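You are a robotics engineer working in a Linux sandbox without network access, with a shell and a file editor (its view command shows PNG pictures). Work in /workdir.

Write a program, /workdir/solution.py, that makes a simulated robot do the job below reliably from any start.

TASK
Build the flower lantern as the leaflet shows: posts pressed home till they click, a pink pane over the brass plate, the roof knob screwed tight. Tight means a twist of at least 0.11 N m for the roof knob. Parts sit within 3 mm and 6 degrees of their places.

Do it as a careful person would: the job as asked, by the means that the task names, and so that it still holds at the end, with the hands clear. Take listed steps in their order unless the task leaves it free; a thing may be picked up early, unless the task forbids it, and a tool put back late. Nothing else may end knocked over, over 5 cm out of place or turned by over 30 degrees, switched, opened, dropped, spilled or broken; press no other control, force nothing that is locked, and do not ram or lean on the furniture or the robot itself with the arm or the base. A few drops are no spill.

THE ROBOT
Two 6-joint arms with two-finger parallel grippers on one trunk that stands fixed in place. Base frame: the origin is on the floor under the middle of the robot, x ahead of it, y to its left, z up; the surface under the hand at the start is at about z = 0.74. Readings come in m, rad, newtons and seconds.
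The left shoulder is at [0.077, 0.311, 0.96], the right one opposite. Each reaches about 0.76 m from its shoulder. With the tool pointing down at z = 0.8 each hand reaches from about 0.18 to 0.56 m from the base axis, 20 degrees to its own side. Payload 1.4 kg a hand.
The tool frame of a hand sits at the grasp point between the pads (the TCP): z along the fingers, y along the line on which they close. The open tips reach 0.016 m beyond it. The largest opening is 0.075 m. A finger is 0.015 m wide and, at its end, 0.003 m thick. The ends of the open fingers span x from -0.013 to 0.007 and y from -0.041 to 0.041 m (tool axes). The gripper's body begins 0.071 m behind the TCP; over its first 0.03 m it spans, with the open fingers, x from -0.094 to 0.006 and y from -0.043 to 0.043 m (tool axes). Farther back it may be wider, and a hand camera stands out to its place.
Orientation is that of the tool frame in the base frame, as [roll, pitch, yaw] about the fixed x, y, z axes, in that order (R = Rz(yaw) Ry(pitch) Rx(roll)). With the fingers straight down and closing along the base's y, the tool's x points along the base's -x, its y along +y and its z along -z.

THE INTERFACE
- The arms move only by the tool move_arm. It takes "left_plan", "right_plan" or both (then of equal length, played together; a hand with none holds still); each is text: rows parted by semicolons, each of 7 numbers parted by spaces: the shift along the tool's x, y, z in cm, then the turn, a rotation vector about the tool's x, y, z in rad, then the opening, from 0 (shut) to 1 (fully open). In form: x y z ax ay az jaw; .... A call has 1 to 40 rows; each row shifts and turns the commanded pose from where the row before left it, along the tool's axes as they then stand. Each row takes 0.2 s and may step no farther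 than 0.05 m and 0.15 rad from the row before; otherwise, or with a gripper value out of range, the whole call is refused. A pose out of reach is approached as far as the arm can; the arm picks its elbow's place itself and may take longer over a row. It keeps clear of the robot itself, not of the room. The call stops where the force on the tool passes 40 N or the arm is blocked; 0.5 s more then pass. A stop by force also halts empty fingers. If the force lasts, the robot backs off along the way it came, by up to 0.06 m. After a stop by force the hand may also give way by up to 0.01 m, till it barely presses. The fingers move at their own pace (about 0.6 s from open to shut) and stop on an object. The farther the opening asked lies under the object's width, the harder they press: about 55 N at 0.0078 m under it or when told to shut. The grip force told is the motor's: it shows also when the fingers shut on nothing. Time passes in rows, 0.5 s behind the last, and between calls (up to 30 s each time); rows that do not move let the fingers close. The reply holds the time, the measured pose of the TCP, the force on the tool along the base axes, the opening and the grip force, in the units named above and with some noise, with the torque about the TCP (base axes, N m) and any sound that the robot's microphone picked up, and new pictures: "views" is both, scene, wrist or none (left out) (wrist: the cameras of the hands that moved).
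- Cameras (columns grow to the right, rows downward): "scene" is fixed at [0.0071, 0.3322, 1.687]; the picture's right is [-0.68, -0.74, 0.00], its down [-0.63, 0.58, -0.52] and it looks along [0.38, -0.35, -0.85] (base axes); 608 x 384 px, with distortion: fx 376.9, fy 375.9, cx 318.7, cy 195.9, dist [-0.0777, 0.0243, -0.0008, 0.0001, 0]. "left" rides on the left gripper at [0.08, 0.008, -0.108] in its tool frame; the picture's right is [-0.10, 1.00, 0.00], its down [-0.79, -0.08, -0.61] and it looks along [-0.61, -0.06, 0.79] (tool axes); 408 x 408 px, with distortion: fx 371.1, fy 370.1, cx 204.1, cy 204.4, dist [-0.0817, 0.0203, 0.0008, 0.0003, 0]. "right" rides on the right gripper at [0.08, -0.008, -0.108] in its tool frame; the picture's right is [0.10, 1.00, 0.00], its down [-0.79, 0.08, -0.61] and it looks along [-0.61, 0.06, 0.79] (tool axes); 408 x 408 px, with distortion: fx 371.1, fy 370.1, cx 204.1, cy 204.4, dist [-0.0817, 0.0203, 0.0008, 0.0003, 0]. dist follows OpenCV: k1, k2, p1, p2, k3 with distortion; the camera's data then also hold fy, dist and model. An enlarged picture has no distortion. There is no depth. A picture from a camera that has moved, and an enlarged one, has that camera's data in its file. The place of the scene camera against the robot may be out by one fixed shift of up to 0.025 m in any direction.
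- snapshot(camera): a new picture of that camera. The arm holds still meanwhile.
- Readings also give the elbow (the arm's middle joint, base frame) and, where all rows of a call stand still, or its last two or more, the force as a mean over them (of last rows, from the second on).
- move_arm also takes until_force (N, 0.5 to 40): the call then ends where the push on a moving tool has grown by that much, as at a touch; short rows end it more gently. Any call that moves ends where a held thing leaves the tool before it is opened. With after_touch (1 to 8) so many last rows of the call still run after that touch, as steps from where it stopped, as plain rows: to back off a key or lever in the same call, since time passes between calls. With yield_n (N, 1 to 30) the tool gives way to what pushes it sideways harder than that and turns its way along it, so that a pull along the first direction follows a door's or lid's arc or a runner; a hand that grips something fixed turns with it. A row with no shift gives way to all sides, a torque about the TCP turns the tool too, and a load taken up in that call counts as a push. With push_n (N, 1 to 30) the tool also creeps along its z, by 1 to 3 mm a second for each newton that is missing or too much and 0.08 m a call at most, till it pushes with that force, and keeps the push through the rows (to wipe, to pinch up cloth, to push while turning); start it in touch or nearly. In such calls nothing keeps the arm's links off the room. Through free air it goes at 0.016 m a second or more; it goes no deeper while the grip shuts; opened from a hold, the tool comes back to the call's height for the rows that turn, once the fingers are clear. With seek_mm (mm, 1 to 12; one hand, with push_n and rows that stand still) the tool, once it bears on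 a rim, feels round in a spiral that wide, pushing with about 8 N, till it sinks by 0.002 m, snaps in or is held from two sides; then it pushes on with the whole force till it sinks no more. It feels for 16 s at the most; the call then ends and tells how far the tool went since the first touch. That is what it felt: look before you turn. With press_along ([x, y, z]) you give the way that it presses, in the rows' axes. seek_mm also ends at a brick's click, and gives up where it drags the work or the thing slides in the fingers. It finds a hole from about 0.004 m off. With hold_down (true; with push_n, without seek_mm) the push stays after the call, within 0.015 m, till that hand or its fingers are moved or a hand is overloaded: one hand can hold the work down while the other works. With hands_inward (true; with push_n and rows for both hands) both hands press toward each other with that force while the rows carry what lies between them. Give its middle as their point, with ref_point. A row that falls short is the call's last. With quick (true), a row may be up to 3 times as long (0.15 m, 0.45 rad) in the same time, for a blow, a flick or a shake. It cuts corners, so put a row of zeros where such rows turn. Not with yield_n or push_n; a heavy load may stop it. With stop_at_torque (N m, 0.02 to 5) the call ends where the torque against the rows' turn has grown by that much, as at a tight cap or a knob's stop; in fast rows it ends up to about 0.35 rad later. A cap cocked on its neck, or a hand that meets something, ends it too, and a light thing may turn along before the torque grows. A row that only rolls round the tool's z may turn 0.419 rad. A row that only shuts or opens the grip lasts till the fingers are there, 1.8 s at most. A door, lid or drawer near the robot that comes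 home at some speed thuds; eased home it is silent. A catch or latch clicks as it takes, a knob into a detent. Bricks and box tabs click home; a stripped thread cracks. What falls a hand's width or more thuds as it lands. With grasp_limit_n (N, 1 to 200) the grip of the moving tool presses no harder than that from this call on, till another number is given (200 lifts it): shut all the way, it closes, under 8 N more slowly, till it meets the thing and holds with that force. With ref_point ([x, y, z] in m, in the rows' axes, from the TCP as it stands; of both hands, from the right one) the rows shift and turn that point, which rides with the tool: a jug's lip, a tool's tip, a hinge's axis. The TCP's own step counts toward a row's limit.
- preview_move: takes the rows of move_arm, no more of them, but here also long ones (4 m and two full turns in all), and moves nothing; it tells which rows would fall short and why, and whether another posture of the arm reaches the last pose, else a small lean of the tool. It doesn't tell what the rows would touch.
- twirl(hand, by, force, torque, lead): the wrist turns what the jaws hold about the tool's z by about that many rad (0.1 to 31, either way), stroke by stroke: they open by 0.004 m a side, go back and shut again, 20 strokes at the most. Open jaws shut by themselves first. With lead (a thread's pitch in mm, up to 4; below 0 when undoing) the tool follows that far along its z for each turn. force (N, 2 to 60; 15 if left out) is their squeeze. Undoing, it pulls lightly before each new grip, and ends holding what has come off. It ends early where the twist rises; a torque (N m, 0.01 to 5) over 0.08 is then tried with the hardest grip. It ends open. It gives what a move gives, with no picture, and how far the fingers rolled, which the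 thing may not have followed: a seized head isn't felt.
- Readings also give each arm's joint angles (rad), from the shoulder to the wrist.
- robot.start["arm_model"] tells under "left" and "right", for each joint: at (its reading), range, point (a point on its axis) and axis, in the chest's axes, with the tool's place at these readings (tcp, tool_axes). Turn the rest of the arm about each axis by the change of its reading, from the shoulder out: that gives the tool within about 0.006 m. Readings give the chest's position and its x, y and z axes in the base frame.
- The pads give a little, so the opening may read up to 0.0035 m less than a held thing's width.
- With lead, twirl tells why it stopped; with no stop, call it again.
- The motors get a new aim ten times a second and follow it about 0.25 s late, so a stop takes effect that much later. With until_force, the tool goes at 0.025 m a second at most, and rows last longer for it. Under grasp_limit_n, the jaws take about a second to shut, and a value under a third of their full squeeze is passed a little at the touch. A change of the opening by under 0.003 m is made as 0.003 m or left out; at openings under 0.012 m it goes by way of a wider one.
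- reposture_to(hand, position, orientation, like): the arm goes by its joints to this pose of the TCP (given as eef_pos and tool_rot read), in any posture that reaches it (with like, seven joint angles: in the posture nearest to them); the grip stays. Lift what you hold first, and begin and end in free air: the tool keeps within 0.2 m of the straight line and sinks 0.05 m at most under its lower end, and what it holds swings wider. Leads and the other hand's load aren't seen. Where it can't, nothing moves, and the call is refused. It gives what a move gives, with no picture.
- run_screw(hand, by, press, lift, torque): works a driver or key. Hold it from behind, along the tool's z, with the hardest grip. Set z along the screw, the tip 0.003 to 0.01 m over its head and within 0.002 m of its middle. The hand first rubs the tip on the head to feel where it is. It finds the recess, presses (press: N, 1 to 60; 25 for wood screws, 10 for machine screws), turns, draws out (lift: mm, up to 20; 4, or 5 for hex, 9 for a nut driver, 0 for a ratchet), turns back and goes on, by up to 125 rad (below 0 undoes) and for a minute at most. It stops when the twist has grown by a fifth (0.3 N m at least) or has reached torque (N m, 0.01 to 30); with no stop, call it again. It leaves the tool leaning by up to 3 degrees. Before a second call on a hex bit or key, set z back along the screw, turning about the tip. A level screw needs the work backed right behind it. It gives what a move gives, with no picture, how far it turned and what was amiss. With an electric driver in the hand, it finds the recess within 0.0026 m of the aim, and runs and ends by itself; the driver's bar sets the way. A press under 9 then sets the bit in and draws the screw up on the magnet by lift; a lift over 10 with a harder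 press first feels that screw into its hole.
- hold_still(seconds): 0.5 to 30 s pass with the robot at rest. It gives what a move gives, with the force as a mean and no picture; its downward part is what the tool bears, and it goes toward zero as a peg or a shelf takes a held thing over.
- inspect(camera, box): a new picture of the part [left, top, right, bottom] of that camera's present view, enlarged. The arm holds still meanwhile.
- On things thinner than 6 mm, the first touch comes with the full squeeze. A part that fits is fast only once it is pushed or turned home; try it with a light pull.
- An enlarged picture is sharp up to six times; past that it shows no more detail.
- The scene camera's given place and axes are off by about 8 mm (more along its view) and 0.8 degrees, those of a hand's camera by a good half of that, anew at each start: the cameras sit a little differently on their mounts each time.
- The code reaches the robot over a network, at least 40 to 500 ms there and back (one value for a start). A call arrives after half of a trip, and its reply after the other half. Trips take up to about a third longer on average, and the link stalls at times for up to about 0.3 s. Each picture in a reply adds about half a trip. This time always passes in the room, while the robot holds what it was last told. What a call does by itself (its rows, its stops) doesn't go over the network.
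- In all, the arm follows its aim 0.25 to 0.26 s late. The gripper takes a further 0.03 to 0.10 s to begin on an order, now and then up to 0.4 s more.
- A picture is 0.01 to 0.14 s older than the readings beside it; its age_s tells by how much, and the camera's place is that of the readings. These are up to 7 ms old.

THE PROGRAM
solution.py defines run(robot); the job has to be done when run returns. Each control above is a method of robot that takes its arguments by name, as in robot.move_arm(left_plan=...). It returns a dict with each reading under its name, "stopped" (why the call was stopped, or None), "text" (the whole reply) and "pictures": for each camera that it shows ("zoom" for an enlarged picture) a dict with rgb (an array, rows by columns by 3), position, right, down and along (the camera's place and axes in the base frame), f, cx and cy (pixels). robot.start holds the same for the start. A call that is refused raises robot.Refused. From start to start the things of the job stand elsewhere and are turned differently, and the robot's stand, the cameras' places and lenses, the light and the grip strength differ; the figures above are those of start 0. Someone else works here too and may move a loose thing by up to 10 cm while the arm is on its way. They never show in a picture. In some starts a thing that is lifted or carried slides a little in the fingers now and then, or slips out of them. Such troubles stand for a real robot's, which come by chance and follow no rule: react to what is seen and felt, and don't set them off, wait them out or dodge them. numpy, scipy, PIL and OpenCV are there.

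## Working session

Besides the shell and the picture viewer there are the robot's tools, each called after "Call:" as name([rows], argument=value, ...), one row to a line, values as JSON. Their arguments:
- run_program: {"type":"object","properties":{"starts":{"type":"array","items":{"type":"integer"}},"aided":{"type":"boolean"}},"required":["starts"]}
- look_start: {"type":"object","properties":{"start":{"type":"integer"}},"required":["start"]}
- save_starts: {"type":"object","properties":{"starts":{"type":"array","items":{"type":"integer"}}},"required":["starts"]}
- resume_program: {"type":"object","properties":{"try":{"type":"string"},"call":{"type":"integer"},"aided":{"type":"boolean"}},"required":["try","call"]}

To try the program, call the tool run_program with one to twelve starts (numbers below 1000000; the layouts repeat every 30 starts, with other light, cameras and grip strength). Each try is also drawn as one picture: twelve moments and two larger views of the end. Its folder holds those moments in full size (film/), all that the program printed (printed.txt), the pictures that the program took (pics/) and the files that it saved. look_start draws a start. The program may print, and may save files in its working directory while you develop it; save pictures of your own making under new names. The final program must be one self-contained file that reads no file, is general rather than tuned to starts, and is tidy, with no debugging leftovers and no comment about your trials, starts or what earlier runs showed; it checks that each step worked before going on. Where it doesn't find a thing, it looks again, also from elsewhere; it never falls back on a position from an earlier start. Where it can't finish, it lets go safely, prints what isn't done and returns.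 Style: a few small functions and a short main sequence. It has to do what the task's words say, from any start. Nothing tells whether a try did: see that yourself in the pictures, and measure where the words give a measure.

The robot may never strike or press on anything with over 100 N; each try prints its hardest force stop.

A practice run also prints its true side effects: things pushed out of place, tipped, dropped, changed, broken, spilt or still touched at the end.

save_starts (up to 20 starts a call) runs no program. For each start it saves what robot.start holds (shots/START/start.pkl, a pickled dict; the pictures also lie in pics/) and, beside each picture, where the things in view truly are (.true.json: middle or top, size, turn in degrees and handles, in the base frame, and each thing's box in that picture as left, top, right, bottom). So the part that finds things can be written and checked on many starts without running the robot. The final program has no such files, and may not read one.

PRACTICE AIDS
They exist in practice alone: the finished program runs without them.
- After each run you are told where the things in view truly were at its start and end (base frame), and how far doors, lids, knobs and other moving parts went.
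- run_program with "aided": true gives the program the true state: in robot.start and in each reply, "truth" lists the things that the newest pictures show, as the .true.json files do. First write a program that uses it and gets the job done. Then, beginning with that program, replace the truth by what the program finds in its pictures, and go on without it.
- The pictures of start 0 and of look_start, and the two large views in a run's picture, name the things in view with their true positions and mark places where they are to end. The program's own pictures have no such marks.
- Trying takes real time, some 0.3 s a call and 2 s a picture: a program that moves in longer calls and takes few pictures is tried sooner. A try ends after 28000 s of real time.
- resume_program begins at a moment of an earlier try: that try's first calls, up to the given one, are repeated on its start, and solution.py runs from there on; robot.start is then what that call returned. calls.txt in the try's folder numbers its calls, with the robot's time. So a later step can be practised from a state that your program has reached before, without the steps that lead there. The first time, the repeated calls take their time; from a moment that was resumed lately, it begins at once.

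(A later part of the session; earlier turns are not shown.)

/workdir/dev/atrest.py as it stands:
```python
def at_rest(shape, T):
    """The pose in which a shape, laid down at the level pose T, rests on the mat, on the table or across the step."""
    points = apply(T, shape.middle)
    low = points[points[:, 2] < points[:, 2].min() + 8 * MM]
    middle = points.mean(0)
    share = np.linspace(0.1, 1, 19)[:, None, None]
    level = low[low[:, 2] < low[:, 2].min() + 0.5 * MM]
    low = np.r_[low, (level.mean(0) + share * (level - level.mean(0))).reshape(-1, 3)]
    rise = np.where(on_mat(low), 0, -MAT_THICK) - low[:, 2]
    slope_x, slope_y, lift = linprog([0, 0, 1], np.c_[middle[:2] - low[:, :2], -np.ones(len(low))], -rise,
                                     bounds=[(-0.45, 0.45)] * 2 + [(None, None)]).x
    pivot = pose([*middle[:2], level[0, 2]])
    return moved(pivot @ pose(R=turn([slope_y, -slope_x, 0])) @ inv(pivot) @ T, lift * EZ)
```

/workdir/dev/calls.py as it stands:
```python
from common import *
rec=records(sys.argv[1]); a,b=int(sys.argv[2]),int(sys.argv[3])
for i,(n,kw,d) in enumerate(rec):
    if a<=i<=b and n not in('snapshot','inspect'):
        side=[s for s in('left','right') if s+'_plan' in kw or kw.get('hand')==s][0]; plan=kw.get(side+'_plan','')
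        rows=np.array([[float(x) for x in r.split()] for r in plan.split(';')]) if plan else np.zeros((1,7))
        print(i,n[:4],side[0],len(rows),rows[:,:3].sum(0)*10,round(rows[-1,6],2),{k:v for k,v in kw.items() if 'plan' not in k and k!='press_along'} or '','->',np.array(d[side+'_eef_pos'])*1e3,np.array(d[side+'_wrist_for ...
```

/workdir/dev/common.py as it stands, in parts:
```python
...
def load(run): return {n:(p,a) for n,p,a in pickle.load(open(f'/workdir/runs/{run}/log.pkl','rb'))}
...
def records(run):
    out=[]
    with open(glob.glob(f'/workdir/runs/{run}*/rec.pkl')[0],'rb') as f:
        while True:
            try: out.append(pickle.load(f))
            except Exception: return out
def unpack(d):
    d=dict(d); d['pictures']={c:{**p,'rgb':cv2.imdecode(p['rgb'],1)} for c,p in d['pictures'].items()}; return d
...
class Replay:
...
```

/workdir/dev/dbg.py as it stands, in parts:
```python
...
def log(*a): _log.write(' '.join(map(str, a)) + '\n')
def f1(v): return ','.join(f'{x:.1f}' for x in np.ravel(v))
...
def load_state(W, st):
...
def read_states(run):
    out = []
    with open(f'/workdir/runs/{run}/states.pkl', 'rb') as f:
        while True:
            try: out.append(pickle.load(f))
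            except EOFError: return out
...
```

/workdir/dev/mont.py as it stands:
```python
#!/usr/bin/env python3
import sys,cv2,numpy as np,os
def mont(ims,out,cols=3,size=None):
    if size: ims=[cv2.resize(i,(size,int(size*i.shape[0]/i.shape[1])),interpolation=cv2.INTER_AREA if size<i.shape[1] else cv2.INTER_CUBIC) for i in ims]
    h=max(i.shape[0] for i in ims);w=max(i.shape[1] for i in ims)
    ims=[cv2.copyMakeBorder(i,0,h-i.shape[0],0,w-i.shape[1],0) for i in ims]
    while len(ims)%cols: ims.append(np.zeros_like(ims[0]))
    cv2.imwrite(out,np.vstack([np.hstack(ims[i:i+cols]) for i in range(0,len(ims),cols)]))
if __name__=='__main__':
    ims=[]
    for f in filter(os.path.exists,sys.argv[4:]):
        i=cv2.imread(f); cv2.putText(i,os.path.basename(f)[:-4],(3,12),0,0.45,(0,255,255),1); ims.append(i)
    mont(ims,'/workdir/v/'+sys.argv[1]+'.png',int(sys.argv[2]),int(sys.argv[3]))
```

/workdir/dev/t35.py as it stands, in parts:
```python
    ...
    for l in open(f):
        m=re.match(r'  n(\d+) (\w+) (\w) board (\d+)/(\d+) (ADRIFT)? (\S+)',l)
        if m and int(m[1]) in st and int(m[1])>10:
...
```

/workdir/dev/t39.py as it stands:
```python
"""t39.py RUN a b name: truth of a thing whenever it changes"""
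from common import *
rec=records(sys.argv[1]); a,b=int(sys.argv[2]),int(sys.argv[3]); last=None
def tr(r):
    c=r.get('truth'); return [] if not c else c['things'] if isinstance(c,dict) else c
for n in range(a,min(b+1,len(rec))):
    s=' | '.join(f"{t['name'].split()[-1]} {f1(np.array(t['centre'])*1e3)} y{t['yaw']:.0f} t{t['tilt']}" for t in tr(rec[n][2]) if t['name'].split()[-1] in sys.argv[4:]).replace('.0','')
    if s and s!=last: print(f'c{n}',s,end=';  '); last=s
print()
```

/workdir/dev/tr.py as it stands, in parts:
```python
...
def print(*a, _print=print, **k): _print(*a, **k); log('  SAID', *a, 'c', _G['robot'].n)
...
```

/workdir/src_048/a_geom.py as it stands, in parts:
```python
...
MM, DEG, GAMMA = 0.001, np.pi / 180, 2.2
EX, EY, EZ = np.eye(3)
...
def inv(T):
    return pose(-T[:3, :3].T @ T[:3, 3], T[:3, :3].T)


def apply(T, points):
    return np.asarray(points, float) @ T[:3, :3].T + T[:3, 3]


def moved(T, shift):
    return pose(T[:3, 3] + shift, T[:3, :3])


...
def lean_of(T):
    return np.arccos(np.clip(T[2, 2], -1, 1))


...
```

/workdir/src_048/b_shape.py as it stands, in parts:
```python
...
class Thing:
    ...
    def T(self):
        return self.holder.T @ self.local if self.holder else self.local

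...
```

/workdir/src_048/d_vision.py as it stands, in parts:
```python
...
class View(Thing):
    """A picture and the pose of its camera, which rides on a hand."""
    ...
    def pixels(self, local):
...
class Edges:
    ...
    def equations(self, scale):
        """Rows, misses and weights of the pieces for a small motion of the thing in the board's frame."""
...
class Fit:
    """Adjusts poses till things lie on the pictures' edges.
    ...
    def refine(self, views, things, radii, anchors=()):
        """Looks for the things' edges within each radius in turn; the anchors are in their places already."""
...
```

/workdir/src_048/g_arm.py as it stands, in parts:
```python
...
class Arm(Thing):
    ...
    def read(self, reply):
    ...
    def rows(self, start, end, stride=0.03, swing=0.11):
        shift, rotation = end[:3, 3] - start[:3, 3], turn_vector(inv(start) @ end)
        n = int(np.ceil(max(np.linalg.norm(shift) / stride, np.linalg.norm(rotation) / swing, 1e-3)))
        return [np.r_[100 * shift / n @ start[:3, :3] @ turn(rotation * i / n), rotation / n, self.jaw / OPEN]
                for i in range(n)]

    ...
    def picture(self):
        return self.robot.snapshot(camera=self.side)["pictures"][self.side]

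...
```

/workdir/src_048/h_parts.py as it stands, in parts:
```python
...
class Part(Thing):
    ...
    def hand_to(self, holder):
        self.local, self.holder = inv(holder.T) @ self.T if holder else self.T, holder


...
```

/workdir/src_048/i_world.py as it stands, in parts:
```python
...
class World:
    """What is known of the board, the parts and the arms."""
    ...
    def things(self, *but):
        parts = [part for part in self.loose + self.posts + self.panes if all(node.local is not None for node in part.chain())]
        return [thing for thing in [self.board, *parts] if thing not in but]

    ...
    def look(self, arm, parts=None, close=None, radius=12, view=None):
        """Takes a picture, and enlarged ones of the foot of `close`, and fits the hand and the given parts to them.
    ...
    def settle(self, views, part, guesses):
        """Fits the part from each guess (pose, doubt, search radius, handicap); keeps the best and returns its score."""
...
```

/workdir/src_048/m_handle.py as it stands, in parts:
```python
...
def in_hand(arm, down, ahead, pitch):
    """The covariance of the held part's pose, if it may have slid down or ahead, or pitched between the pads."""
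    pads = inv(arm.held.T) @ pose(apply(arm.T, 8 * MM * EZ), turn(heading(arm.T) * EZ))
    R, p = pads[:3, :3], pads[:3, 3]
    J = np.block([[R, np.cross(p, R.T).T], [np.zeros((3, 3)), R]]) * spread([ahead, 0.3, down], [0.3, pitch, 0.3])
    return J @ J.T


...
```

```bash
cd /workdir/dev; python3 t39.py 048_start78 145 200 post base | tr ';' '\n' | cut -c1-250 | head -30; python3 calls.py 048_start78 154 181 | cut -c1-200; python3 mont.py p78 3 408 ../runs/048_start78/n0{158a,162a,174a,174b,177a,181a}.jpg
```

```text
c145 post 553,130,807 y-90 t0 | post 553,70,807 y-90 t0 | post 553,10,807 y-90 t0 | post 415,-164,821 y-89 t0 | base 370,-119,763 y-90 t0
  c154 post 553,130,807 y-90 t0 | post 553,70,807 y-90 t0 | post 554,9,809 y-90 t1 | post 415,-164,821 y-89 t0 | base 370,-119,763 y-90 t0
  c156 post 553,130,807 y-90 t0 | post 553,70,807 y-90 t0 | post 553,9,831 y-90 t1 | post 415,-164,821 y-89 t0 | base 370,-119,763 y-90 t0
  c157 post 553,130,807 y-90 t0 | post 553,70,807 y-90 t0 | post 417,-74,845 y-179 t1 | post 415,-164,821 y-89 t0 | base 370,-119,763 y-90 t0
  c159 post 553,130,807 y-90 t0 | post 553,70,807 y-90 t0 | post 414,-74,839 y180 t0 | post 415,-164,821 y-89 t0 | base 370,-119,763 y-90 t0
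  c160 post 553,130,807 y-90 t0 | post 553,70,807 y-90 t0 | post 414,-74,837 y180 t1 | post 415,-164,821 y-89 t0 | base 370,-119,763 y-90 t0
  c161 post 553,130,807 y-90 t0 | post 553,70,807 y-90 t0 | post 413,-76,835 y179 t0 | post 415,-164,821 y-89 t0 | base 370,-119,763 y-90 t0
  c162 post 553,130,807 y-90 t0 | post 553,70,807 y-90 t0 | post 413,-75,835 y179 t0 | post 415,-164,821 y-89 t0 | base 370,-119,763 y-90 t0
  c164 post 553,130,807 y-90 t0 | post 553,70,807 y-90 t0 | post 417,-75,837 y180 t3 | post 415,-164,821 y-89 t0 | base 370,-119,763 y-90 t0
  c165 post 553,130,807 y-90 t0 | post 553,70,807 y-90 t0 | post 416,-74,839 y180 t4 | post 415,-164,821 y-89 t0 | base 370,-119,763 y-90 t0
  c166 post 553,130,807 y-90 t0 | post 553,70,807 y-90 t0 | post 415,-74,838 y180 t4 | post 415,-164,821 y-89 t0 | base 370,-119,763 y-90 t0
  c167 post 553,130,807 y-90 t0 | post 553,70,807 y-90 t0 | post 415,-75,838 y180 t4 | post 415,-164,821 y-89 t0 | base 370,-119,763 y-90 t0
  c168 post 553,130,807 y-90 t0 | post 553,70,807 y-90 t0 | post 416,-74,838 y180 t5 | post 415,-164,821 y-89 t0 | base 370,-119,763 y-90 t0
  c169 post 553,130,807 y-90 t0 | post 553,70,807 y-90 t0 | post 415,-74,837 y180 t5 | post 415,-164,821 y-89 t0 | base 370,-119,763 y-90 t0
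  c172 post 553,130,807 y-90 t0 | post 553,70,807 y-90 t0 | post 414,-75,838 y180 t5 | post 415,-164,821 y-89 t0 | base 370,-119,763 y-90 t0
  c173 post 553,130,807 y-90 t0 | post 553,70,807 y-90 t0 | post 415,-76,839 y180 t4 | post 415,-164,821 y-89 t0 | base 370,-119,763 y-90 t0
  c176 post 553,130,807 y-90 t0 | post 553,70,807 y-90 t0 | post 414,-75,830 y180 t5 | post 415,-164,821 y-89 t0 | base 370,-119,763 y-90 t0
  c179 post 553,130,807 y-90 t0 | post 553,70,807 y-90 t0 | post 415,-110,809 y180 t47 | post 415,-164,821 y-89 t0 | base 370,-119,763 y-90 t0
  
154 move l 1 [0. 0. 0.] 0.0  -> [549.1  10.3 820.9] [ 4.  -2.2 -0.2] 0.0192  
156 move l 3 [-12.2   -0.57 -21.77] 0.0  -> [548.7  11.1 843.1] [ 4.1 -3.2 -1.6] 0.0192  
157 move l 20 [ 59.75 -82.88 -42.2 ] 0.0  -> [414.7 -66.6 857.2] [-5.8  3.9 -0.3] 0.0192  
159 move l 2 [ 2.92 -1.34  5.69] 0.0  -> [413.  -66.2 851.4] [-4.9  4.2 -0.8] 0.0192  
160 move l 2 [0.73 0.01 2.1 ] 0.0  -> [412.1 -66.4 849.8] [ 0.5 -0.1  1.1] 0.0192  
161 move l 2 [0.3  0.65 1.02] 0.0  -> [412.9 -66.7 847.6] [ 1.1 -1.6  1.2] 0.0192  
164 move l 2 [-1.55  0.75 -2.12] 0.0  -> [414.6 -67.9 849.9] [-7.1  6.7 -1.4] 0.0192  
165 move l 2 [ 0.04 -0.54 -1.01] 0.0  -> [414.2 -67.5 852.1] [-6.   5.6 -1.5] 0.0192  
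166 move l 2 [ 0.49 -0.27  0.54] 0.0  -> [412.9 -67.8 851.2] [ 0.8 -0.8  0.9] 0.0192  
167 move l 2 [ 0.39  0.61 -0.12] 0.0  -> [413.8 -67.8 851. ] [-5.5  4.6 -2. ] 0.0192  
168 move l 2 [ 0.33 -0.04 -0.24] 0.0  -> [414.4 -67.3 851. ] [ 0.9 -0.5  0.3] 0.0192  
169 move l 2 [ 0.02 -0.44 -0.07] 0.0  -> [413.  -67.1 850.4] [ 3.4 -1.1  0.2] 0.0192  
172 move l 2 [-1.2  -0.13 -0.12] 0.0  -> [412.9 -67.5 850.7] [-4.   3.6 -1.1] 0.0192  
173 move l 2 [-0.77  0.   -0.07] 0.0  -> [413.4 -68.6 852.1] [-6.   5.7 -1.3] 0.0192  
176 move l 5 [0. 0. 0.] 0.0 {'push_n': 5} -> [412.1 -67.9 842.1] [ 2.8 -1.9  9.4] 0.0192  
178 move l 2 [-1.29 -0.13 -2.57] 0.0  -> [412.2 -68.  842.8] [-1.2  1.1  3.5] 0.0192  
179 move l 1 [0. 0. 0.] 0.48  -> [412.4 -67.8 843.3] [ 2.7 -1.6  1.3] 0.0362  
180 move l 6 [ -0.67  -1.05 -59.77] 0.48  -> [412.9 -42.9 891.9] [ 1.1 -0.9 -1.5] 0.0362  
```

View /workdir/v/p78.png

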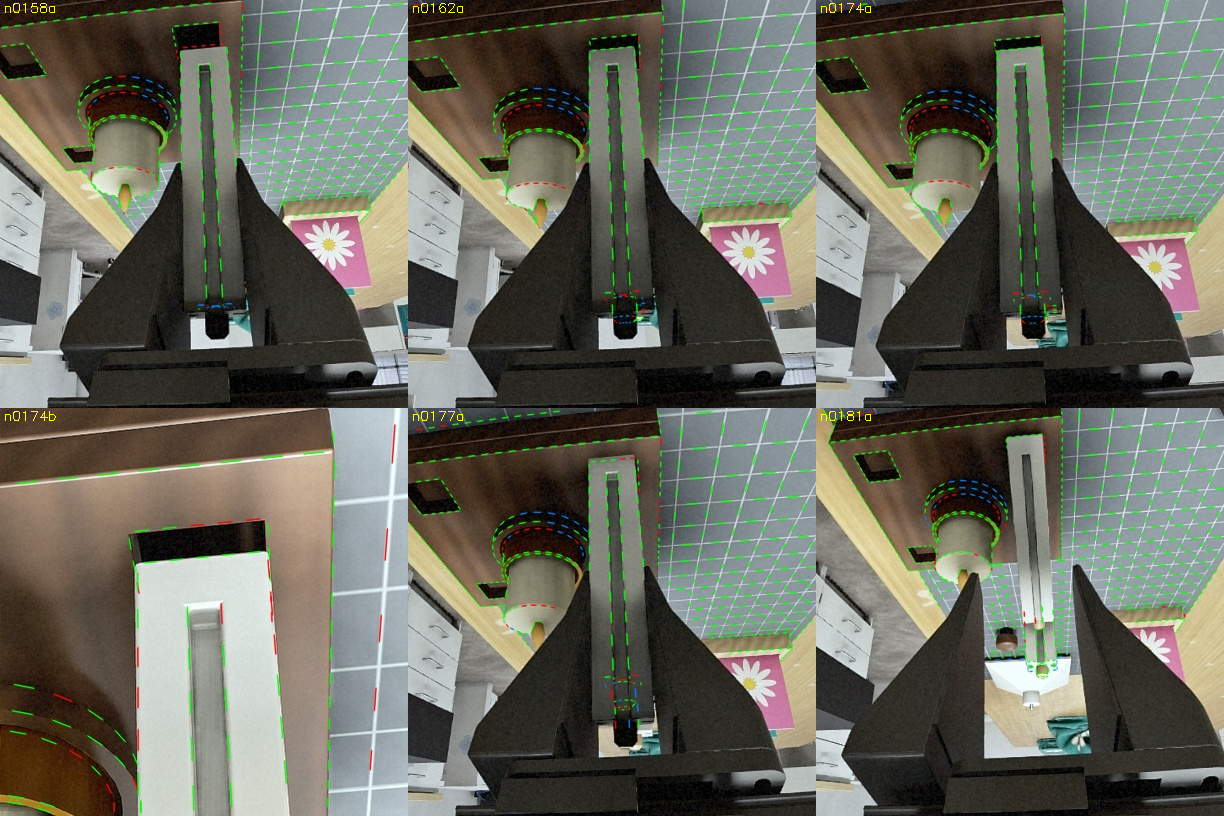

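```bash
cd /workdir/dev; cat > t58.py <<'E'
"""t58.py RUNS: every SHIFTED with the height and lean errors after it, and true slides by kind of call"""
from common import *
import re
def tr(r):
    c=r.get('truth'); return [] if not c else c['things'] if isinstance(c,dict) else c
H={'post':59,'pane':49,'cup':10,'candle':30.5,'frame':5.5,'roof':35,'knob':14,'base':15}
for g in sys.argv[1:]:
  for d in sorted(glob.glob(f'/workdir/runs/{g}*')):
    run=os.path.basename(d); rec=records(run)
    if len(rec)<50 or not tr(rec[5][2]) and not tr(rec[6][2]) and not tr(rec[0][2]): continue
    L=open(d+'/log.txt').read().split('\n'); ev={}
    for i,l in enumerate(L):
        if l.startswith('  SHIFTED'):
            m=re.match(r'  n(\d+)',L[i+1])
            if m: ev[int(m[1])]=(np.array([float(x) for x in l.split()[1].split(',')]),[x.split()[0] for x in L[max(0,i-2):i]][-1])
    R=Replay(run); W=World(R)
    o=next(np.array(t['centre']) for r in rec for t in tr(r[2]) if t['name']=='lantern base'); o[2]=.748
    for n,tag,st in read_states(run):
        k=[c for c in ev if abs(c-n)<=0]
        if tag!='look' or not k: continue
        load_state(W,st)
        for a in W.arms:
            p=a.held
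            if p is None or p.holder is not a: continue
            a.read([r[2] for r in rec[:n+1] if 'left_opening' in r[2]][-1])
            c=apply(p.T,H[p.name]*MM*EZ)
            ts=[t for t in tr(rec[n][2]) if t['name'].split()[-1]==p.name]
            if not ts: continue
            t=min(ts,key=lambda t:np.linalg.norm(np.array(t['centre'])-o-c))
            e=(np.array(t['centre'])-o-c)/MM
            s,prev=ev[n]
            print(run,n,p.name,a.side[0],'after',prev,'shift',f1(s[[0,2,4]]),f"| dz after {e[2]:.1f} before {e[2]+s[2]:.1f} | tilt true {t['tilt']} est {lean_of(p.T)/DEG:.1f}")
E
python3 t58.py 042 043 044 048
```

```text
042_start100 133 knob r after picked shift -0.9,-0.9,6.6 | dz after -1.7 before -2.6 | tilt true 179 est 173.0
042_start100 207 post l after picked shift -1.0,-1.5,0.4 | dz after -0.4 before -1.9 | tilt true 0 est 0.2
042_start100 219 post l after pushed shift 2.9,1.4,-2.3 | dz after -0.8 before 0.6 | tilt true 0 est 2.3
042_start100 332 post l after picked shift 0.6,-1.3,-0.2 | dz after 0.0 before -1.3 | tilt true 0 est 0.3
042_start100 553 frame l after picked shift -0.0,-3.8,-0.9 | dz after -0.2 before -4.0 | tilt true 1 est 1.3
042_start87 80 candle r after picked shift -1.3,1.3,2.0 | dz after -0.3 before 1.0 | tilt true 1 est 3.1
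042_start87 340 pane r after picked shift -0.2,-1.4,0.0 | dz after -4.4 before -5.8 | tilt true 1 est 0.2
042_start87 356 pane r after n0353 shift 1.6,0.2,-1.5 | dz after -3.3 before -3.1 | tilt true 1 est 1.6
042_start87 553 knob r after picked shift 0.2,0.8,-0.0 | dz after 0.4 before 1.2 | tilt true 0 est 0.2
043_start109 84 candle l after picked shift -1.2,1.1,1.3 | dz after -2.1 before -1.0 | tilt true 3 est 1.2
043_start62 173 post l after picked shift -1.1,-0.1,0.2 | dz after -0.5 before -0.6 | tilt true 1 est 0.5
043_start62 215 post l after picked shift -0.9,0.3,0.4 | dz after -0.1 before 0.2 | tilt true 1 est 0.4
043_start62 261 post l after picked shift -0.9,0.2,0.4 | dz after -0.5 before -0.3 | tilt true 1 est 0.6
043_start62 318 post l after picked shift 0.3,1.2,-0.0 | dz after 1.2 before 2.4 | tilt true 0 est 0.3
043_start62 587 knob r after n0584 shift 0.3,1.9,-0.7 | dz after 0.8 before 2.7 | tilt true 2 est 2.8
043_start62 594 knob r after n0587 shift 0.2,1.8,-0.6 | dz after -1.2 before 0.6 | tilt true 5 est 2.5
043_start62 597 knob r after pushed shift 0.1,0.7,-0.2 | dz after -1.9 before -1.2 | tilt true 0 est 3.0
043_start62 613 knob r after n0608 shift 0.3,-0.7,-0.0 | dz after -0.5 before -1.2 | tilt true 2 est 0.6
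043_start63 85 candle r after picked shift -0.4,0.2,1.1 | dz after -0.8 before -0.6 | tilt true 1 est 2.0
043_start63 111 knob r after picked shift -1.0,0.7,1.3 | dz after -0.3 before 0.4 | tilt true 1 est 0.9
043_start63 180 post l after n0171 shift -6.0,0.4,3.0 | dz after -1.7 before -1.3 | tilt true 0 est 3.1
043_start63 386 post l after picked shift 1.0,0.3,-0.3 | dz after -0.3 before -0.0 | tilt true 1 est 0.8
043_start63 660 pane r after n0657 shift 0.3,0.8,-0.2 | dz after -1.2 before -0.4 | tilt true 0 est 0.1
043_start63 814 knob r after picked shift -0.1,0.8,0.0 | dz after 0.2 before 1.0 | tilt true 1 est 0.1
043_start65 255 post l after pushed shift 4.0,0.1,-3.3 | dz after -0.1 before 0.0 | tilt true 0 est 3.4
043_start65 289 post l after picked shift -2.4,-0.2,2.0 | dz after -0.4 before -0.6 | tilt true 1 est 1.6
043_start65 391 pane r after n0387 shift -0.1,-2.0,-0.0 | dz after -2.0 before -4.0 | tilt true 0 est 0.2
043_start65 594 knob r after picked shift 0.1,-0.1,-1.1 | dz after 0.1 before 0.0 | tilt true 0 est 1.0
043_start69 164 post l after picked shift -0.9,0.1,0.4 | dz after 0.2 before 0.3 | tilt true 1 est 1.0
043_start72 124 knob r after picked shift -1.2,1.5,-0.2 | dz after -0.5 before 1.0 | tilt true 2 est 0.1
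043_start72 267 post l after n0259 shift -0.7,0.7,0.2 | dz after -0.8 before -0.1 | tilt true 0 est 0.4
043_start72 353 post l after chose shift -2.5,1.8,2.9 | dz after -1.6 before 0.2 | tilt true 1 est 3.7
043_start73 81 candle r after picked shift -0.6,-7.3,2.4 | dz after 0.1 before -7.2 | tilt true 1 est 2.7
043_start73 196 post l after picked shift -0.8,0.3,0.7 | dz after 0.8 before 1.1 | tilt true 0 est 1.1
043_start73 418 pane r after picked shift -2.1,-2.5,1.7 | dz after -1.0 before -3.5 | tilt true 1 est 1.6
043_start73 434 pane r after pushed shift 0.3,-1.4,-0.4 | dz after 0.3 before -1.1 | tilt true 1 est 0.4
043_start73 579 knob r after pushed shift -0.2,-0.7,-0.0 | dz after 0.9 before 0.2 | tilt true 0 est 0.2
043_start77 52 cup r after pushed shift -0.0,0.2,0.3 | dz after 3.9 before 4.1 | tilt true 3 est 1.3
043_start82 58 cup r after pushed shift 0.3,-0.7,-1.3 | dz after 2.2 before 1.5 | tilt true 2 est 2.8
043_start82 186 post l after n0180 shift -0.8,-0.0,0.3 | dz after -0.6 before -0.6 | tilt true 1 est 0.2
043_start82 695 pane r after c693 shift -0.0,0.0,0.0 | dz after 16.2 before 16.2 | tilt true 42 est 7.4
043_start82 725 pane r after c724 shift -0.0,0.0,0.0 | dz after 17.4 before 17.4 | tilt true 48 est 9.1
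043_start82 821 pane r after n0816 shift 1.5,-0.8,-1.4 | dz after -98.7 before -99.5 | tilt true 0 est 1.4
043_start82 832 pane r after pushed shift -5.7,-4.9,4.5 | dz after -88.2 before -93.1 | tilt true 0 est 4.7
043_start82 871 pane r after entered shift -2.1,-1.1,1.3 | dz after -63.5 before -64.6 | tilt true 0 est 1.5
043_start82 933 pane r after n0926 shift -0.0,-0.0,0.0 | dz after -100.4 before -100.4 | tilt true 0 est 0.3
044_start104 272 post l after picked shift 0.1,-4.1,-0.0 | dz after 5.2 before 1.1 | tilt true 0 est 0.3
044_start104 276 post l after n0272 shift 0.3,-3.9,-0.1 | dz after 8.8 before 4.9 | tilt true 0 est 0.1
044_start104 284 post l after pushed shift 0.1,-3.3,-0.0 | dz after 12.6 before 9.3 | tilt true 0 est 0.0
044_start64 636 knob l after picked shift -0.0,-1.4,-0.0 | dz after 1.8 before 0.4 | tilt true 90 est 0.0
044_start67 289 post l after picked shift 0.4,-1.3,-0.2 | dz after -0.2 before -1.5 | tilt true 1 est 0.1
044_start67 477 frame l after picked shift 0.2,-4.3,-0.6 | dz after -0.2 before -4.5 | tilt true 1 est 0.6
044_start68 470 post l after n0463 shift 0.1,-1.5,-0.0 | dz after 0.0 before -1.5 | tilt true 0 est 0.1
044_start68 477 post l after settled shift 0.3,0.9,-0.1 | dz after 0.4 before 1.3 | tilt true 0 est 0.1
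044_start68 821 knob r after picked shift 1.2,3.2,-1.9 | dz after -0.2 before 3.0 | tilt true 1 est 2.6
044_start71 103 knob l after picked shift -0.0,-10.0,-0.0 | dz after 11.3 before 1.3 | tilt true 0 est 0.2
044_start71 222 post l after picked shift -0.8,-0.0,0.8 | dz after 0.1 before 0.1 | tilt true 1 est 1.0
044_start78 330 post l after picked shift -0.0,0.0,0.0 | dz after 0.1 before 0.1 | tilt true 1 est 0.5
044_start78 342 post l after pushed shift -0.0,-8.6,-0.0 | dz after 9.7 before 1.1 | tilt true 0 est 0.2
044_start78 445 pane r after picked shift -0.1,-9.8,-0.0 | dz after 5.7 before -4.1 | tilt true 1 est 0.9
044_start78 484 pane r after picked shift -0.0,-2.0,0.0 | dz after -4.2 before -6.2 | tilt true 1 est 0.4
044_start78 490 pane r after n0484 shift -0.0,-3.9,0.0 | dz after 1.3 before -2.6 | tilt true 2 est 0.1
044_start78 538 frame r after picked shift 0.4,-6.3,0.3 | dz after 0.5 before -5.8 | tilt true 1 est 0.1
044_start82 232 post l after n0226 shift -0.1,-2.1,0.0 | dz after 2.4 before 0.3 | tilt true 1 est 0.1
044_start82 262 post l after n0253 shift 0.4,-0.7,-0.2 | dz after -0.7 before -1.4 | tilt true 1 est 0.4
044_start82 312 post l after picked shift -0.0,0.1,0.0 | dz after 0.2 before 0.3 | tilt true 1 est 0.3
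044_start82 481 pane r after pushed shift -0.0,-2.1,0.0 | dz after 1.8 before -0.3 | tilt true 0 est 0.0
044_start85 282 post l after n0276 shift -0.1,-0.6,0.0 | dz after -1.5 before -2.1 | tilt true 1 est 0.2
044_start85 403 pane r after entered shift -0.0,-1.8,0.0 | dz after 2.2 before 0.4 | tilt true 1 est 0.3
044_start88 265 post l after picked shift 0.5,-1.6,-0.2 | dz after 0.6 before -1.0 | tilt true 0 est 0.3
044_start90 152 post r after picked shift 0.0,-1.9,-0.0 | dz after 0.2 before -1.7 | tilt true 0 est 0.4
044_start90 198 post l after picked shift -0.3,-9.4,0.2 | dz after -0.6 before -10.0 | tilt true 0 est 0.2
044_start90 335 pane r after picked shift -0.1,-9.7,0.0 | dz after -0.9 before -10.6 | tilt true 1 est 0.4
044_start90 382 pane r after picked shift -0.1,-6.0,0.0 | dz after -2.8 before -8.8 | tilt true 2 est 0.6
044_start90 395 pane r after settled shift -0.1,-5.9,0.0 | dz after 2.9 before -3.0 | tilt true 2 est 0.7
044_start90 458 pane r after n0456 shift -5.5,-3.1,3.7 | dz after 0.9 before -2.2 | tilt true 5 est 4.2
044_start91 46 cup r after picked shift -0.8,-0.2,2.0 | dz after -1.2 before -1.4 | tilt true 1 est 2.9
044_start91 60 cup r after n0056 shift 1.0,0.1,0.0 | dz after 0.3 before 0.4 | tilt true 4 est 0.1
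044_start91 216 post l after picked shift -0.3,-2.3,0.2 | dz after 0.1 before -2.2 | tilt true 0 est 0.3
044_start91 290 post l after picked shift 0.9,0.9,-0.7 | dz after -0.4 before 0.5 | tilt true 2 est 1.4
044_start91 498 frame r after picked shift -0.2,-5.0,-0.0 | dz after -0.2 before -5.2 | tilt true 1 est 0.6
044_start96 137 post l after picked shift -0.1,-1.5,0.1 | dz after 1.4 before -0.1 | tilt true 2 est 0.7
044_start96 482 roof r after picked shift 2.2,0.0,-2.7 | dz after 0.1 before 0.1 | tilt true 3 est 2.8
048_start70 250 post l after picked shift -0.1,-1.7,0.0 | dz after 2.4 before 0.7 | tilt true 1 est 0.7
048_start70 255 post l after n0250 shift -0.1,-4.0,0.0 | dz after 5.2 before 1.2 | tilt true 0 est 0.1
048_start70 266 post l after settled shift -1.1,5.6,0.9 | dz after 0.8 before 6.4 | tilt true 0 est 1.0
048_start70 286 post l after pushed shift -0.1,0.3,0.1 | dz after -0.1 before 0.2 | tilt true 1 est 0.9
048_start70 602 roof r after pushed shift -0.7,0.6,0.1 | dz after -1.0 before -0.4 | tilt true 0 est 0.4
048_start75 155 post l after picked shift 0.1,-1.2,-0.1 | dz after 1.0 before -0.2 | tilt true 0 est 0.3
048_start75 343 pane r after picked shift -0.1,-1.7,0.1 | dz after 1.2 before -0.5 | tilt true 1 est 0.5
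048_start76 203 post l after picked shift 0.1,-0.9,-0.0 | dz after 0.9 before -0.0 | tilt true 1 est 0.5
048_start76 271 post l after n0263 shift 0.4,-1.5,-0.2 | dz after 1.6 before 0.1 | tilt true 0 est 0.2
048_start76 331 post l after picked shift -0.2,-10.4,0.1 | dz after -0.2 before -10.6 | tilt true 0 est 0.1
048_start76 447 pane r after pushed shift -10.2,-3.1,6.2 | dz after 12.2 before 9.1 | tilt true 1 est 5.9
048_start76 536 pane r after chose shift -0.0,-3.7,0.0 | dz after 11.7 before 8.0 | tilt true 7 est 0.2
048_start76 626 pane r after settled shift -0.0,-8.0,0.0 | dz after 19.7 before 11.7 | tilt true 5 est 0.2
048_start76 634 pane r after settled shift -0.0,-4.0,0.0 | dz after 23.9 before 19.9 | tilt true 5 est 0.3
048_start78 61 cup r after pushed shift 1.9,-0.0,-3.4 | dz after 1.6 before 1.6 | tilt true 4 est 3.8
048_start78 75 candle r after picked shift 0.1,-7.0,-0.1 | dz after 0.1 before -6.9 | tilt true 0 est 0.4
048_start78 162 post l after n0158 shift 4.6,-2.2,-4.4 | dz after 4.7 before 2.5 | tilt true 0 est 4.4
048_start78 177 post l after pushed shift -0.0,-7.7,0.0 | dz after 13.2 before 5.5 | tilt true 5 est 0.3
048_start79 92 candle l after picked shift -2.0,0.3,2.1 | dz after -0.9 before -0.6 | tilt true 2 est 2.3
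048_start81 288 post l after n0279 shift 1.3,-1.2,-1.0 | dz after -1.0 before -2.2 | tilt true 0 est 0.9
048_start81 320 post l after picked shift 1.1,0.2,-0.6 | dz after 0.4 before 0.6 | tilt true 1 est 0.9
048_start83 64 cup r after pushed shift 0.3,-0.5,-1.8 | dz after 2.4 before 1.9 | tilt true 2 est 2.6
048_start83 226 post l after picked shift 0.0,-1.8,-0.0 | dz after 1.2 before -0.6 | tilt true 0 est 0.4
048_start84 144 post l after picked shift 0.1,-0.8,-0.1 | dz after 0.4 before -0.4 | tilt true 1 est 0.7
048_start84 188 post l after picked shift -1.0,0.3,0.8 | dz after -0.5 before -0.2 | tilt true 1 est 0.9
048_start84 401 pane r after picked shift -0.1,-5.9,0.1 | dz after 0.1 before -5.8 | tilt true 2 est 0.4
048_start84 464 pane r after pushed shift -0.1,-3.9,0.0 | dz after 14.0 before 10.1 | tilt true 1 est 0.4
048_start84 525 pane r after n0517 shift 0.0,-7.9,-0.0 | dz after 27.1 before 19.2 | tilt true 30 est 0.2
048_start84 534 pane r after pushed shift 0.0,-1.9,-0.0 | dz after 29.2 before 27.3 | tilt true 30 est 0.2
048_start86 177 post l after picked shift 0.2,-0.9,-0.1 | dz after 0.3 before -0.6 | tilt true 1 est 0.4
048_start86 293 post l after settled shift 0.1,-2.6,-0.0 | dz after 2.7 before 0.1 | tilt true 1 est 0.4
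048_start86 671 knob r after picked shift -0.1,2.0,0.6 | dz after -0.4 before 1.6 | tilt true 2 est 0.9
048_start89 51 cup r after picked shift 0.5,0.8,-1.5 | dz after 2.3 before 3.1 | tilt true 2 est 2.7
048_start89 180 post l after picked shift -0.0,-8.0,-0.0 | dz after -10.0 before -18.0 | tilt true 15 est 0.7
048_start89 185 post l after n0180 shift -0.5,-4.4,0.3 | dz after -6.1 before -10.5 | tilt true 15 est 0.4
048_start89 305 post l after picked shift 0.2,-1.8,-0.2 | dz after -0.9 before -2.7 | tilt true 2 est 1.0
048_start90 48 cup l after picked shift -2.5,1.0,1.2 | dz after -1.2 before -0.2 | tilt true 1 est 1.0
048_start90 205 post l after picked shift 0.0,-8.4,-0.0 | dz after -1.1 before -9.5 | tilt true 1 est 0.4
048_start90 505 frame l after picked shift 0.0,-2.8,-1.0 | dz after 0.0 before -2.8 | tilt true 1 est 1.4
```

```bash
cd /workdir/dev; cat > t59.py <<'E'
"""t59.py RUNS: episodes of a held part -> /tmp/eps/RUN.pkl"""
from common import *
import re
os.makedirs('/workdir/dev/eps',exist_ok=True)
def tr(r):
    c=r.get('truth'); return [] if not c else c['things'] if isinstance(c,dict) else c
H={'post':59,'pane':49,'cup':10,'candle':30.5,'frame':5.5,'roof':35,'knob':14,'base':15}
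for g in sys.argv[1:]:
  for d in sorted(glob.glob(f'/workdir/runs/{g}*')):
    run=os.path.basename(d); rec=records(run)
    if len(rec)<50 or not any(tr(r[2]) for r in rec[:8]) or not rec[3][2]['pictures'] and not rec[4][2]['pictures'] and not rec[5][2]['pictures']: continue
    L=open(d+'/log.txt').read().split('\n'); kind={}; pushed=False
    for i,l in enumerate(L):
        m=re.match(r'  n(\d+) (\w+)',l)
        if l.startswith('  pushed') or l.startswith('  aligned') and float(l.split(',')[-1])>8: pushed=True
        if l.startswith('  picked'): pushed=False
        if m: kind[int(m[1])]=(m[2],pushed)
    R=Replay(run); W=World(R)
    o=next(np.array(t['centre']) for r in rec for t in tr(r[2]) if t['name']=='lantern base'); o[2]=.748
    S=[(n,st) for n,tag,st in read_states(run) if tag=='look']; eps=[]; cur=None
    def picture(n,side):
        for k in (n,n+1):
            if k<len(rec) and rec[k][0]=='snapshot' and side in rec[k][2]['pictures']: return k,rec[k][2]['pictures'][side]
    def reply(n): return {k:v for k,v in [r[2] for r in rec[:n+1] if 'left_opening' in r[2]][-1].items() if k not in('pictures','truth')}
    for i,(n,st) in enumerate(S):
        held=[(j,a['held']) for j,a in enumerate(st['arms']) if a['held'] is not None and st['parts'][a['held']][1] is not None]
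        if not held or kind.get(n,('',))[0]!='watch':
            if kind.get(n,('',))[0] in('pick','release'): cur=None
            continue
        j,ip=held[0]; side=('left','right')[j]
        if cur is None:
            n0,st0=S[i-1]
            if kind.get(n0,('',))[0]!='pick': continue
            cur=dict(run=run,arm=j,part=ip,pick=(n0,st0,reply(n0),picture(n0,side)[1]),views=[]); eps.append(cur)
        name=st['parts'][ip][2][0]; load_state(W,st); a=W.arms[j]; a.read(reply(n)); p=a.held
        c=apply(p.T,H[name]*MM*EZ); ts=[t for t in tr(rec[n][2]) if t['name'].split()[-1]==name]
        if not ts: continue
        t=min(ts,key=lambda t:np.linalg.norm(np.array(t['centre'])-o-c))
        cur['name']=name
        cur['views'].append(dict(n=n,st=st,reply=reply(n),pic=picture(n,side)[1],centre=np.array(t['centre'])-o,tilt=t['tilt'],pushed=kind[n][1]))
    eps=[e for e in eps if e['views']]
    pickle.dump((rec[0][2],eps),open(f'/workdir/dev/eps/{run}.pkl','wb')); print(run,len(eps),sum(len(e['views']) for e in eps),end='; ')
E
python3 t59.py 042 043 044 048; du -sh eps; df -h /workdir | tail -1
```

```text
042_start100 18 65; 042_start87 15 63; 043_start109 15 69; 043_start62 17 71; 043_start63 17 100; 043_start65 16 70; 043_start69 15 67; 043_start72 16 91; 043_start73 15 67; 043_start77 16 72; 043_start82 13 119; 043_start88 0 0; 044_start104 16 69; 044_start64 20 73; 044_start67 15 64; 044_start68 16 108; 044_start71 16 62; 044_start78 15 77; 044_start82 16 92; 044_start85 15 75; 044_start88 16 62; 044_start90 17 87; 044_start91 16 70; 044_start96 16 60; 048_start70 18 73; 048_start75 17 67; 048_start76 9 65; 048_start78 5 16; 048_start79 16 76; 048_start80 15 64; 048_start81 16 74; 048_start83 14 59; 048_start84 11 75; 048_start86 15 82; 048_start89 8 29; 048_start90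 15 69; 787M	eps
/dev/vda        252G  9.2G   73G  12% /
```

```bash
cd /workdir/dev; cat > t60.py <<'E'
"""t60.py K N: features of slide hypotheses"""
from common import *
H={'post':59,'pane':49,'cup':10,'candle':30.5,'frame':5.5,'roof':35,'knob':14,'base':15}
class Rb:
    def __init__(s,start): s.start=unpack(start)
def pic(p): return {**p,'rgb':cv2.imdecode(p['rgb'],1)}
def episodes(k=0,N=1,names=None):
    for f in sorted(glob.glob('/workdir/dev/eps/*.pkl'))[k::N]:
        start,eps=pickle.load(open(f,'rb')); W=World(Rb(start))
        for e in eps:
            if names and e['name'] not in names: continue
            allt=[W.board]+W.posts+W.panes+W.loose+W.arms
            n0,st,reply,p=e['pick']; load_state(W,st); arm=W.arms[e['arm']]; arm.read(reply); part=allt[e['part']]
            if lean_of(part.T)>.3: continue
            yield W,arm,part,e,View(pic(p),arm.mount,arm)
def grip(W,arm,part,view):
    W.look(arm,view=view); arm.held=part; part.hand_to(arm)
    centred=moved(part.local,-apply(part.local,part.centre)[1]*EY) if part.name!='frame' else part.local
    W.settle([view],part,[(centred,in_hand(arm,.7,1.5,1),8,0)])
    return part.local
def goto(W,arm,part,v,local):
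    load_state(W,v['st']); arm.read(v['reply']); part.local=local
    return View(pic(v['pic']),arm.mount,arm)
def err(part,v): return (v['centre']-apply(part.T,H[part.name]*MM*EZ))/MM
SL=np.arange(-4.5,19,1.5)
if __name__=='__main__':
  out=[]
  for W,arm,part,e,view in episodes(int(sys.argv[1]),int(sys.argv[2]),('post','pane','knob','candle','cup','frame','roof')):
    hold=grip(W,arm,part,view)
    vs=[v for v in e['views'] if not v['pushed']][:2]+[v for v in e['views'] if v['pushed']][:1]
    for v in vs:
        view=goto(W,arm,part,v,hold); e0=err(part,v); hyp=[]
        if np.linalg.norm(e0)>25: continue
        for s in SL:
            part.local=moved(hold,-s*MM*arm.T[2,:3])
            fit=Fit({part:in_hand(arm,.7,.2,.3)},W.things()).refine([view],[part],(5,2.5))
            if not fit.edges: hyp.append(None); continue
            ed=fit.edges[0]; rows,m,w=ed.equations(.7)
            k=np.abs(ed.places-(ed.places-0)).argmin(1)
            local=apply(inv(view.T),apply(part.T,ed.points)); off=((view.pixels(local)-ed.origin)*ed.normal).sum(1)
            hyp.append(dict(miss=(ed.places-off[:,None]).astype('f4'),sure=ed.sure.astype('f4'),weight=ed.weight.astype('f4'),gain=(rows[:,2]*MM).astype('f4'),index=ed.index,err=err(part,v)))
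        out.append(dict(run=e['run'],n=v['n'],name=e['name'],side=arm.side,pushed=v['pushed'],e0=e0,tilt=v['tilt'],hyp=hyp,first=v is e['views'][0]))
  pickle.dump(out,open(f'/workdir/dev/hyp{sys.argv[1]}.pkl','wb'))
E
time (OMP_NUM_THREADS=1 python3 t60.py 0 2 & OMP_NUM_THREADS=1 python3 t60.py 1 2; wait)
```

```text
real	3m5.147s
user	5m56.280s
sys	0m1.101s
```

```bash
cd /workdir/dev; cat > t61.py <<'E'
import pickle,numpy as np,collections
np.set_printoptions(precision=1,suppress=True,linewidth=200)
D=pickle.load(open('hyp0.pkl','rb'))+pickle.load(open('hyp1.pkl','rb'))
SL=np.arange(-4.5,19,1.5)
def plain(h):
    m=h['miss']; v=h['sure']/(1+(m/.7)**2)**2; k=v.argmax(1); i=np.arange(len(k)); hit=(np.abs(m[i,k])<1)&(h['sure'][i,k]>.1)
    return 2*hit.sum()-len(hit)
def soft(base=.4,g=1.,sc=1.,wt=True):
    def f(h):
        r=(h['sure']*np.exp(-.5*(h['miss']/sc)**2)).max(1); w=np.minimum(1,np.abs(h['gain'])/g)*(h['weight'] if wt else 1)
        return 2*(w*(r-base)).sum()
    return f
def run(f,hc,show=False,names=('post','pane','knob','candle','cup','frame','roof')):
    res=collections.defaultdict(list)
    for d in D:
        if d['tilt']>6: continue
        sc=np.array([f(h) if h else -99 for h in d['hyp']])-hc(SL); k=sc.argmax(); e=d['hyp'][k]['err'][2]
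        res[d['name']].append((e,d['e0'][2]))
        if show and abs(e)>2.6 and d['name'] in names: print('  ',d['run'],d['n'],d['name'],d['side'][0],'P'*d['pushed'],f"true slide {-d['e0'][2]:.1f} chose {SL[k]} err {e:.1f}",(sc+hc(SL)).round().astype(int))
    s=''
    for n in names:
        r=np.array(res[n]); slid=r[:,1]<-2.5; bad=np.abs(r[:,0])>2.6
        s+=f"{n} {(bad&~slid).sum()}/{(~slid).sum()} {(bad&slid).sum()}/{slid.sum()} | "
    return s
if __name__=='__main__':
    print('none ',run(plain,lambda s:1e3*(s!=0)))
    print('old  ',run(plain,lambda s:np.where((s<0)|(s>11),99,6.5*(s!=0))))
    print('old+-',run(plain,lambda s:6.5*(s!=0)))
    for base in (.3,.5):
      for g in (.5,1.5):
        for h in (1,2,4):
            print(base,g,h,run(soft(base,g),lambda s:h*np.minimum(np.abs(s)/3,1)))
E
python3 t61.py
```

```text
none  post 2/407 17/17 | pane 0/358 25/26 | knob 4/133 0/0 | candle 0/93 6/6 | cup 3/96 0/0 | frame 1/75 12/15 | roof 0/95 0/0 | 
old   post 4/407 2/17 | pane 4/358 7/26 | knob 7/133 0/0 | candle 0/93 0/6 | cup 4/96 0/0 | frame 1/75 0/15 | roof 0/95 0/0 | 
old+- post 6/407 2/17 | pane 9/358 8/26 | knob 0/133 0/0 | candle 0/93 0/6 | cup 6/96 0/0 | frame 1/75 0/15 | roof 0/95 0/0 | 
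0.3 0.5 1 post 11/407 2/17 | pane 1/358 4/26 | knob 1/133 0/0 | candle 0/93 0/6 | cup 5/96 0/0 | frame 0/75 0/15 | roof 0/95 0/0 | 
0.3 0.5 2 post 7/407 1/17 | pane 0/358 7/26 | knob 0/133 0/0 | candle 0/93 0/6 | cup 5/96 0/0 | frame 1/75 0/15 | roof 0/95 0/0 | 
0.3 0.5 4 post 3/407 1/17 | pane 0/358 13/26 | knob 0/133 0/0 | candle 0/93 0/6 | cup 5/96 0/0 | frame 1/75 0/15 | roof 0/95 0/0 | 
0.3 1.5 1 post 8/407 2/17 | pane 0/358 6/26 | knob 0/133 0/0 | candle 0/93 0/6 | cup 4/96 0/0 | frame 0/75 0/15 | roof 0/95 0/0 | 
0.3 1.5 2 post 7/407 1/17 | pane 0/358 13/26 | knob 0/133 0/0 | candle 0/93 0/6 | cup 4/96 0/0 | frame 0/75 0/15 | roof 0/95 0/0 | 
0.3 1.5 4 post 3/407 1/17 | pane 0/358 25/26 | knob 0/133 0/0 | candle 0/93 0/6 | cup 4/96 0/0 | frame 1/75 0/15 | roof 0/95 0/0 | 
0.5 0.5 1 post 19/407 2/17 | pane 1/358 5/26 | knob 1/133 0/0 | candle 0/93 0/6 | cup 5/96 0/0 | frame 0/75 0/15 | roof 0/95 0/0 | 
0.5 0.5 2 post 14/407 2/17 | pane 0/358 6/26 | knob 1/133 0/0 | candle 0/93 0/6 | cup 5/96 0/0 | frame 0/75 0/15 | roof 0/95 0/0 | 
0.5 0.5 4 post 6/407 2/17 | pane 0/358 12/26 | knob 1/133 0/0 | candle 0/93 0/6 | cup 5/96 0/0 | frame 1/75 0/15 | roof 0/95 0/0 | 
0.5 1.5 1 post 18/407 2/17 | pane 0/358 6/26 | knob 1/133 0/0 | candle 0/93 0/6 | cup 4/96 0/0 | frame 0/75 0/15 | roof 0/95 0/0 | 
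0.5 1.5 2 post 13/407 2/17 | pane 0/358 13/26 | knob 1/133 0/0 | candle 0/93 0/6 | cup 4/96 0/0 | frame 0/75 0/15 | roof 0/95 0/0 | 
0.5 1.5 4 post 7/407 2/17 | pane 0/358 25/26 | knob 0/133 0/0 | candle 0/93 0/6 | cup 4/96 0/0 | frame 0/75 0/15 | roof 0/95 0/0 | /workdir/dev/t61.py:6: RuntimeWarning: overflow encountered in square
  m=h['miss']; v=h['sure']/(1+(m/.7)**2)**2; k=v.argmax(1); i=np.arange(len(k)); hit=(np.abs(m[i,k])<1)&(h['sure'][i,k]>.1)
```

```bash
cd /workdir/dev; python3 - <<'E' 2>/dev/null
from t61 import *
print(run(soft(.3,.5),lambda s:np.where(s==0,0,1)*np.minimum(np.abs(s)/3,1),True,('post','pane','cup')))
import collections
for n in ('post','pane','knob','candle','cup','frame','roof'):
    e=np.array([d['e0'] for d in D if d['name']==n and d['first'] and d['e0'][2]>-2.5 and d['tilt']<6]); print(n,len(e),e.mean(0),e.std(0),e[:,2].max())
E
```

```text
   043_start109 340 post l P true slide -1.9 chose -4.5 err -3.0 [ 8  3  1  6  4  0 -1 -1  2 -2 -2  0 -5 -5 -5 -5]
   044_start91 56 cup r  true slide 1.4 chose -1.5 err -2.7 [ -3  19  21  14  21 -16 -22 -26 -28 -27 -17 -22 -23 -10  -9   3]
   048_start81 165 post l P true slide -0.7 chose -4.5 err -3.8 [  1   0  -1  -3  -8  -8  -8  -9 -10 -10  -6  -5  -4  -9  -9  -8]
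   043_start65 70 cup r P true slide -2.9 chose 0.0 err 2.9 [-12   5   8  44  44   3 -17 -20 -19 -19 -19 -19 -22 -99 -99 -99]
   043_start65 138 post l  true slide 2.6 chose 0.0 err -2.6 [ -2  -2  -3   7   3 -10  -8  -7  -4  -3 -12  -4  -1  -1  -9  -9]
   043_start65 212 post l P true slide 0.4 chose -4.5 err -4.8 [ -2  -3  -5  -3  -8  -7 -11 -10  -9  -8 -10  -7  -8  -7  -7  -8]
   043_start65 356 pane r  true slide 3.9 chose 0.0 err -3.9 [2 2 2 2 2 3 1 3 1 1 1 1 1 1 1 1]
   043_start72 392 post r P true slide 0.1 chose 12.0 err 12.1 [ -7  -7  -3  -2  -8 -11  -9  -6  -8  -8  -4  -1  -5  -4  -3  -6]
   043_start77 45 cup r  true slide -3.1 chose 0.0 err 3.1 [ -4  -5   7  19   2  -1  -4 -20 -24 -25 -28 -27 -22 -24 -22 -18]
   043_start77 52 cup r P true slide -3.7 chose 0.0 err 3.8 [-16  -3  13  25   5   5 -13 -19 -21 -22 -21 -21 -20 -21 -99 -99]
   044_start68 480 post l P true slide 0.1 chose -3.0 err -3.2 [ 2  3  0  0  1 -2 -8 -7 -6 -1 -4 -5 -7 -7 -7 -7]
   044_start85 529 pane r  true slide -0.6 chose 3.0 err 3.5 [2 2 2 4 5 6 4 5 6 5 4 4 4 3 3 2]
   044_start90 159 post r  true slide 3.1 chose -4.5 err -7.5 [ 1 -3 -4 -2  0 -2 -1 -2 -1 -9 -9 -7 -9 -9 -9 -8]
   044_start90 338 pane r  true slide 10.9 chose 7.5 err -3.2 [3 4 1 2 1 3 5 4 8 8 6 6 4 4 3 2]
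   044_start90 382 pane r  true slide 8.8 chose 6.0 err -2.8 [1 1 4 5 4 6 6 8 8 5 4 4 3 3 3 3]
   044_start90 471 pane r P true slide 4.4 chose 1.5 err -2.8 [0 1 5 4 6 6 4 4 4 3 3 3 3 3 2 2]
   048_start75 175 post l P true slide -0.1 chose -4.5 err -4.4 [  0   0  -1  -3  -4  -5  -9  -9 -10  -8  -8  -4  -3  -4  -9  -9]
   048_start75 217 post l P true slide -0.9 chose -4.5 err -3.9 [ 7  0  6  5 -3 -3 -1 -3 -5 -1  1 -4 -6 -6 -6 -6]
   048_start78 117 post r  true slide 1.4 chose -1.5 err -3.2 [ -5  -5  -1  -4  -4  -8 -12 -14 -15  -7  -6 -11 -11 -10  -8  -9]
   048_start83 64 cup r P true slide -1.2 chose 1.5 err 3.3 [-23 -18  -3  17  23  22  -9 -18 -22 -21 -23 -24 -24 -99 -99 -99]
   048_start86 289 post l  true slide 1.2 chose -4.5 err -6.6 [  2  -4  -5  -4  -9  -6 -11 -11  -9  -8  -9  -9  -9  -9  -9  -9]
   048_start86 301 post l P true slide -1.1 chose -4.5 err -4.3 [  2  -1  -6  -6  -8  -6 -12 -12 -10  -9 -10  -8  -8  -8  -8  -8]
   048_start86 387 post l  true slide 0.1 chose 10.5 err 9.9 [-2 -1 -3  6 -2  3 -1 -4 -5  4  7 -9 -8 -7 -7 -7]
post 11/407 2/17 | pane 1/358 4/26 | cup 5/96 0/0 | 
post 136 [0.7 0.2 0. ] [0.9 0.8 0.8] 2.7417107189935535
pane 119 [ 0.3 -0.1  0.2] [0.6 0.7 0.5] 2.1332891127887885
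knob 73 [0.2 0.4 0.4] [0.8 0.9 0.8] 3.003162608749943
candle 31 [-0.2 -0.6 -0.2] [0.6 0.9 0.6] 0.9419133100091459
cup 32 [-1.  -0.6  0.2] [1.  1.2 0.9] 3.117497668302681
frame 25 [-0.1  0.1 -0. ] [0.6 0.7 0.4] 0.5409622954139492
roof 35 [-0.4  0.3  0. ] [0.4 0.5 0.3] 0.6547045315339617
```

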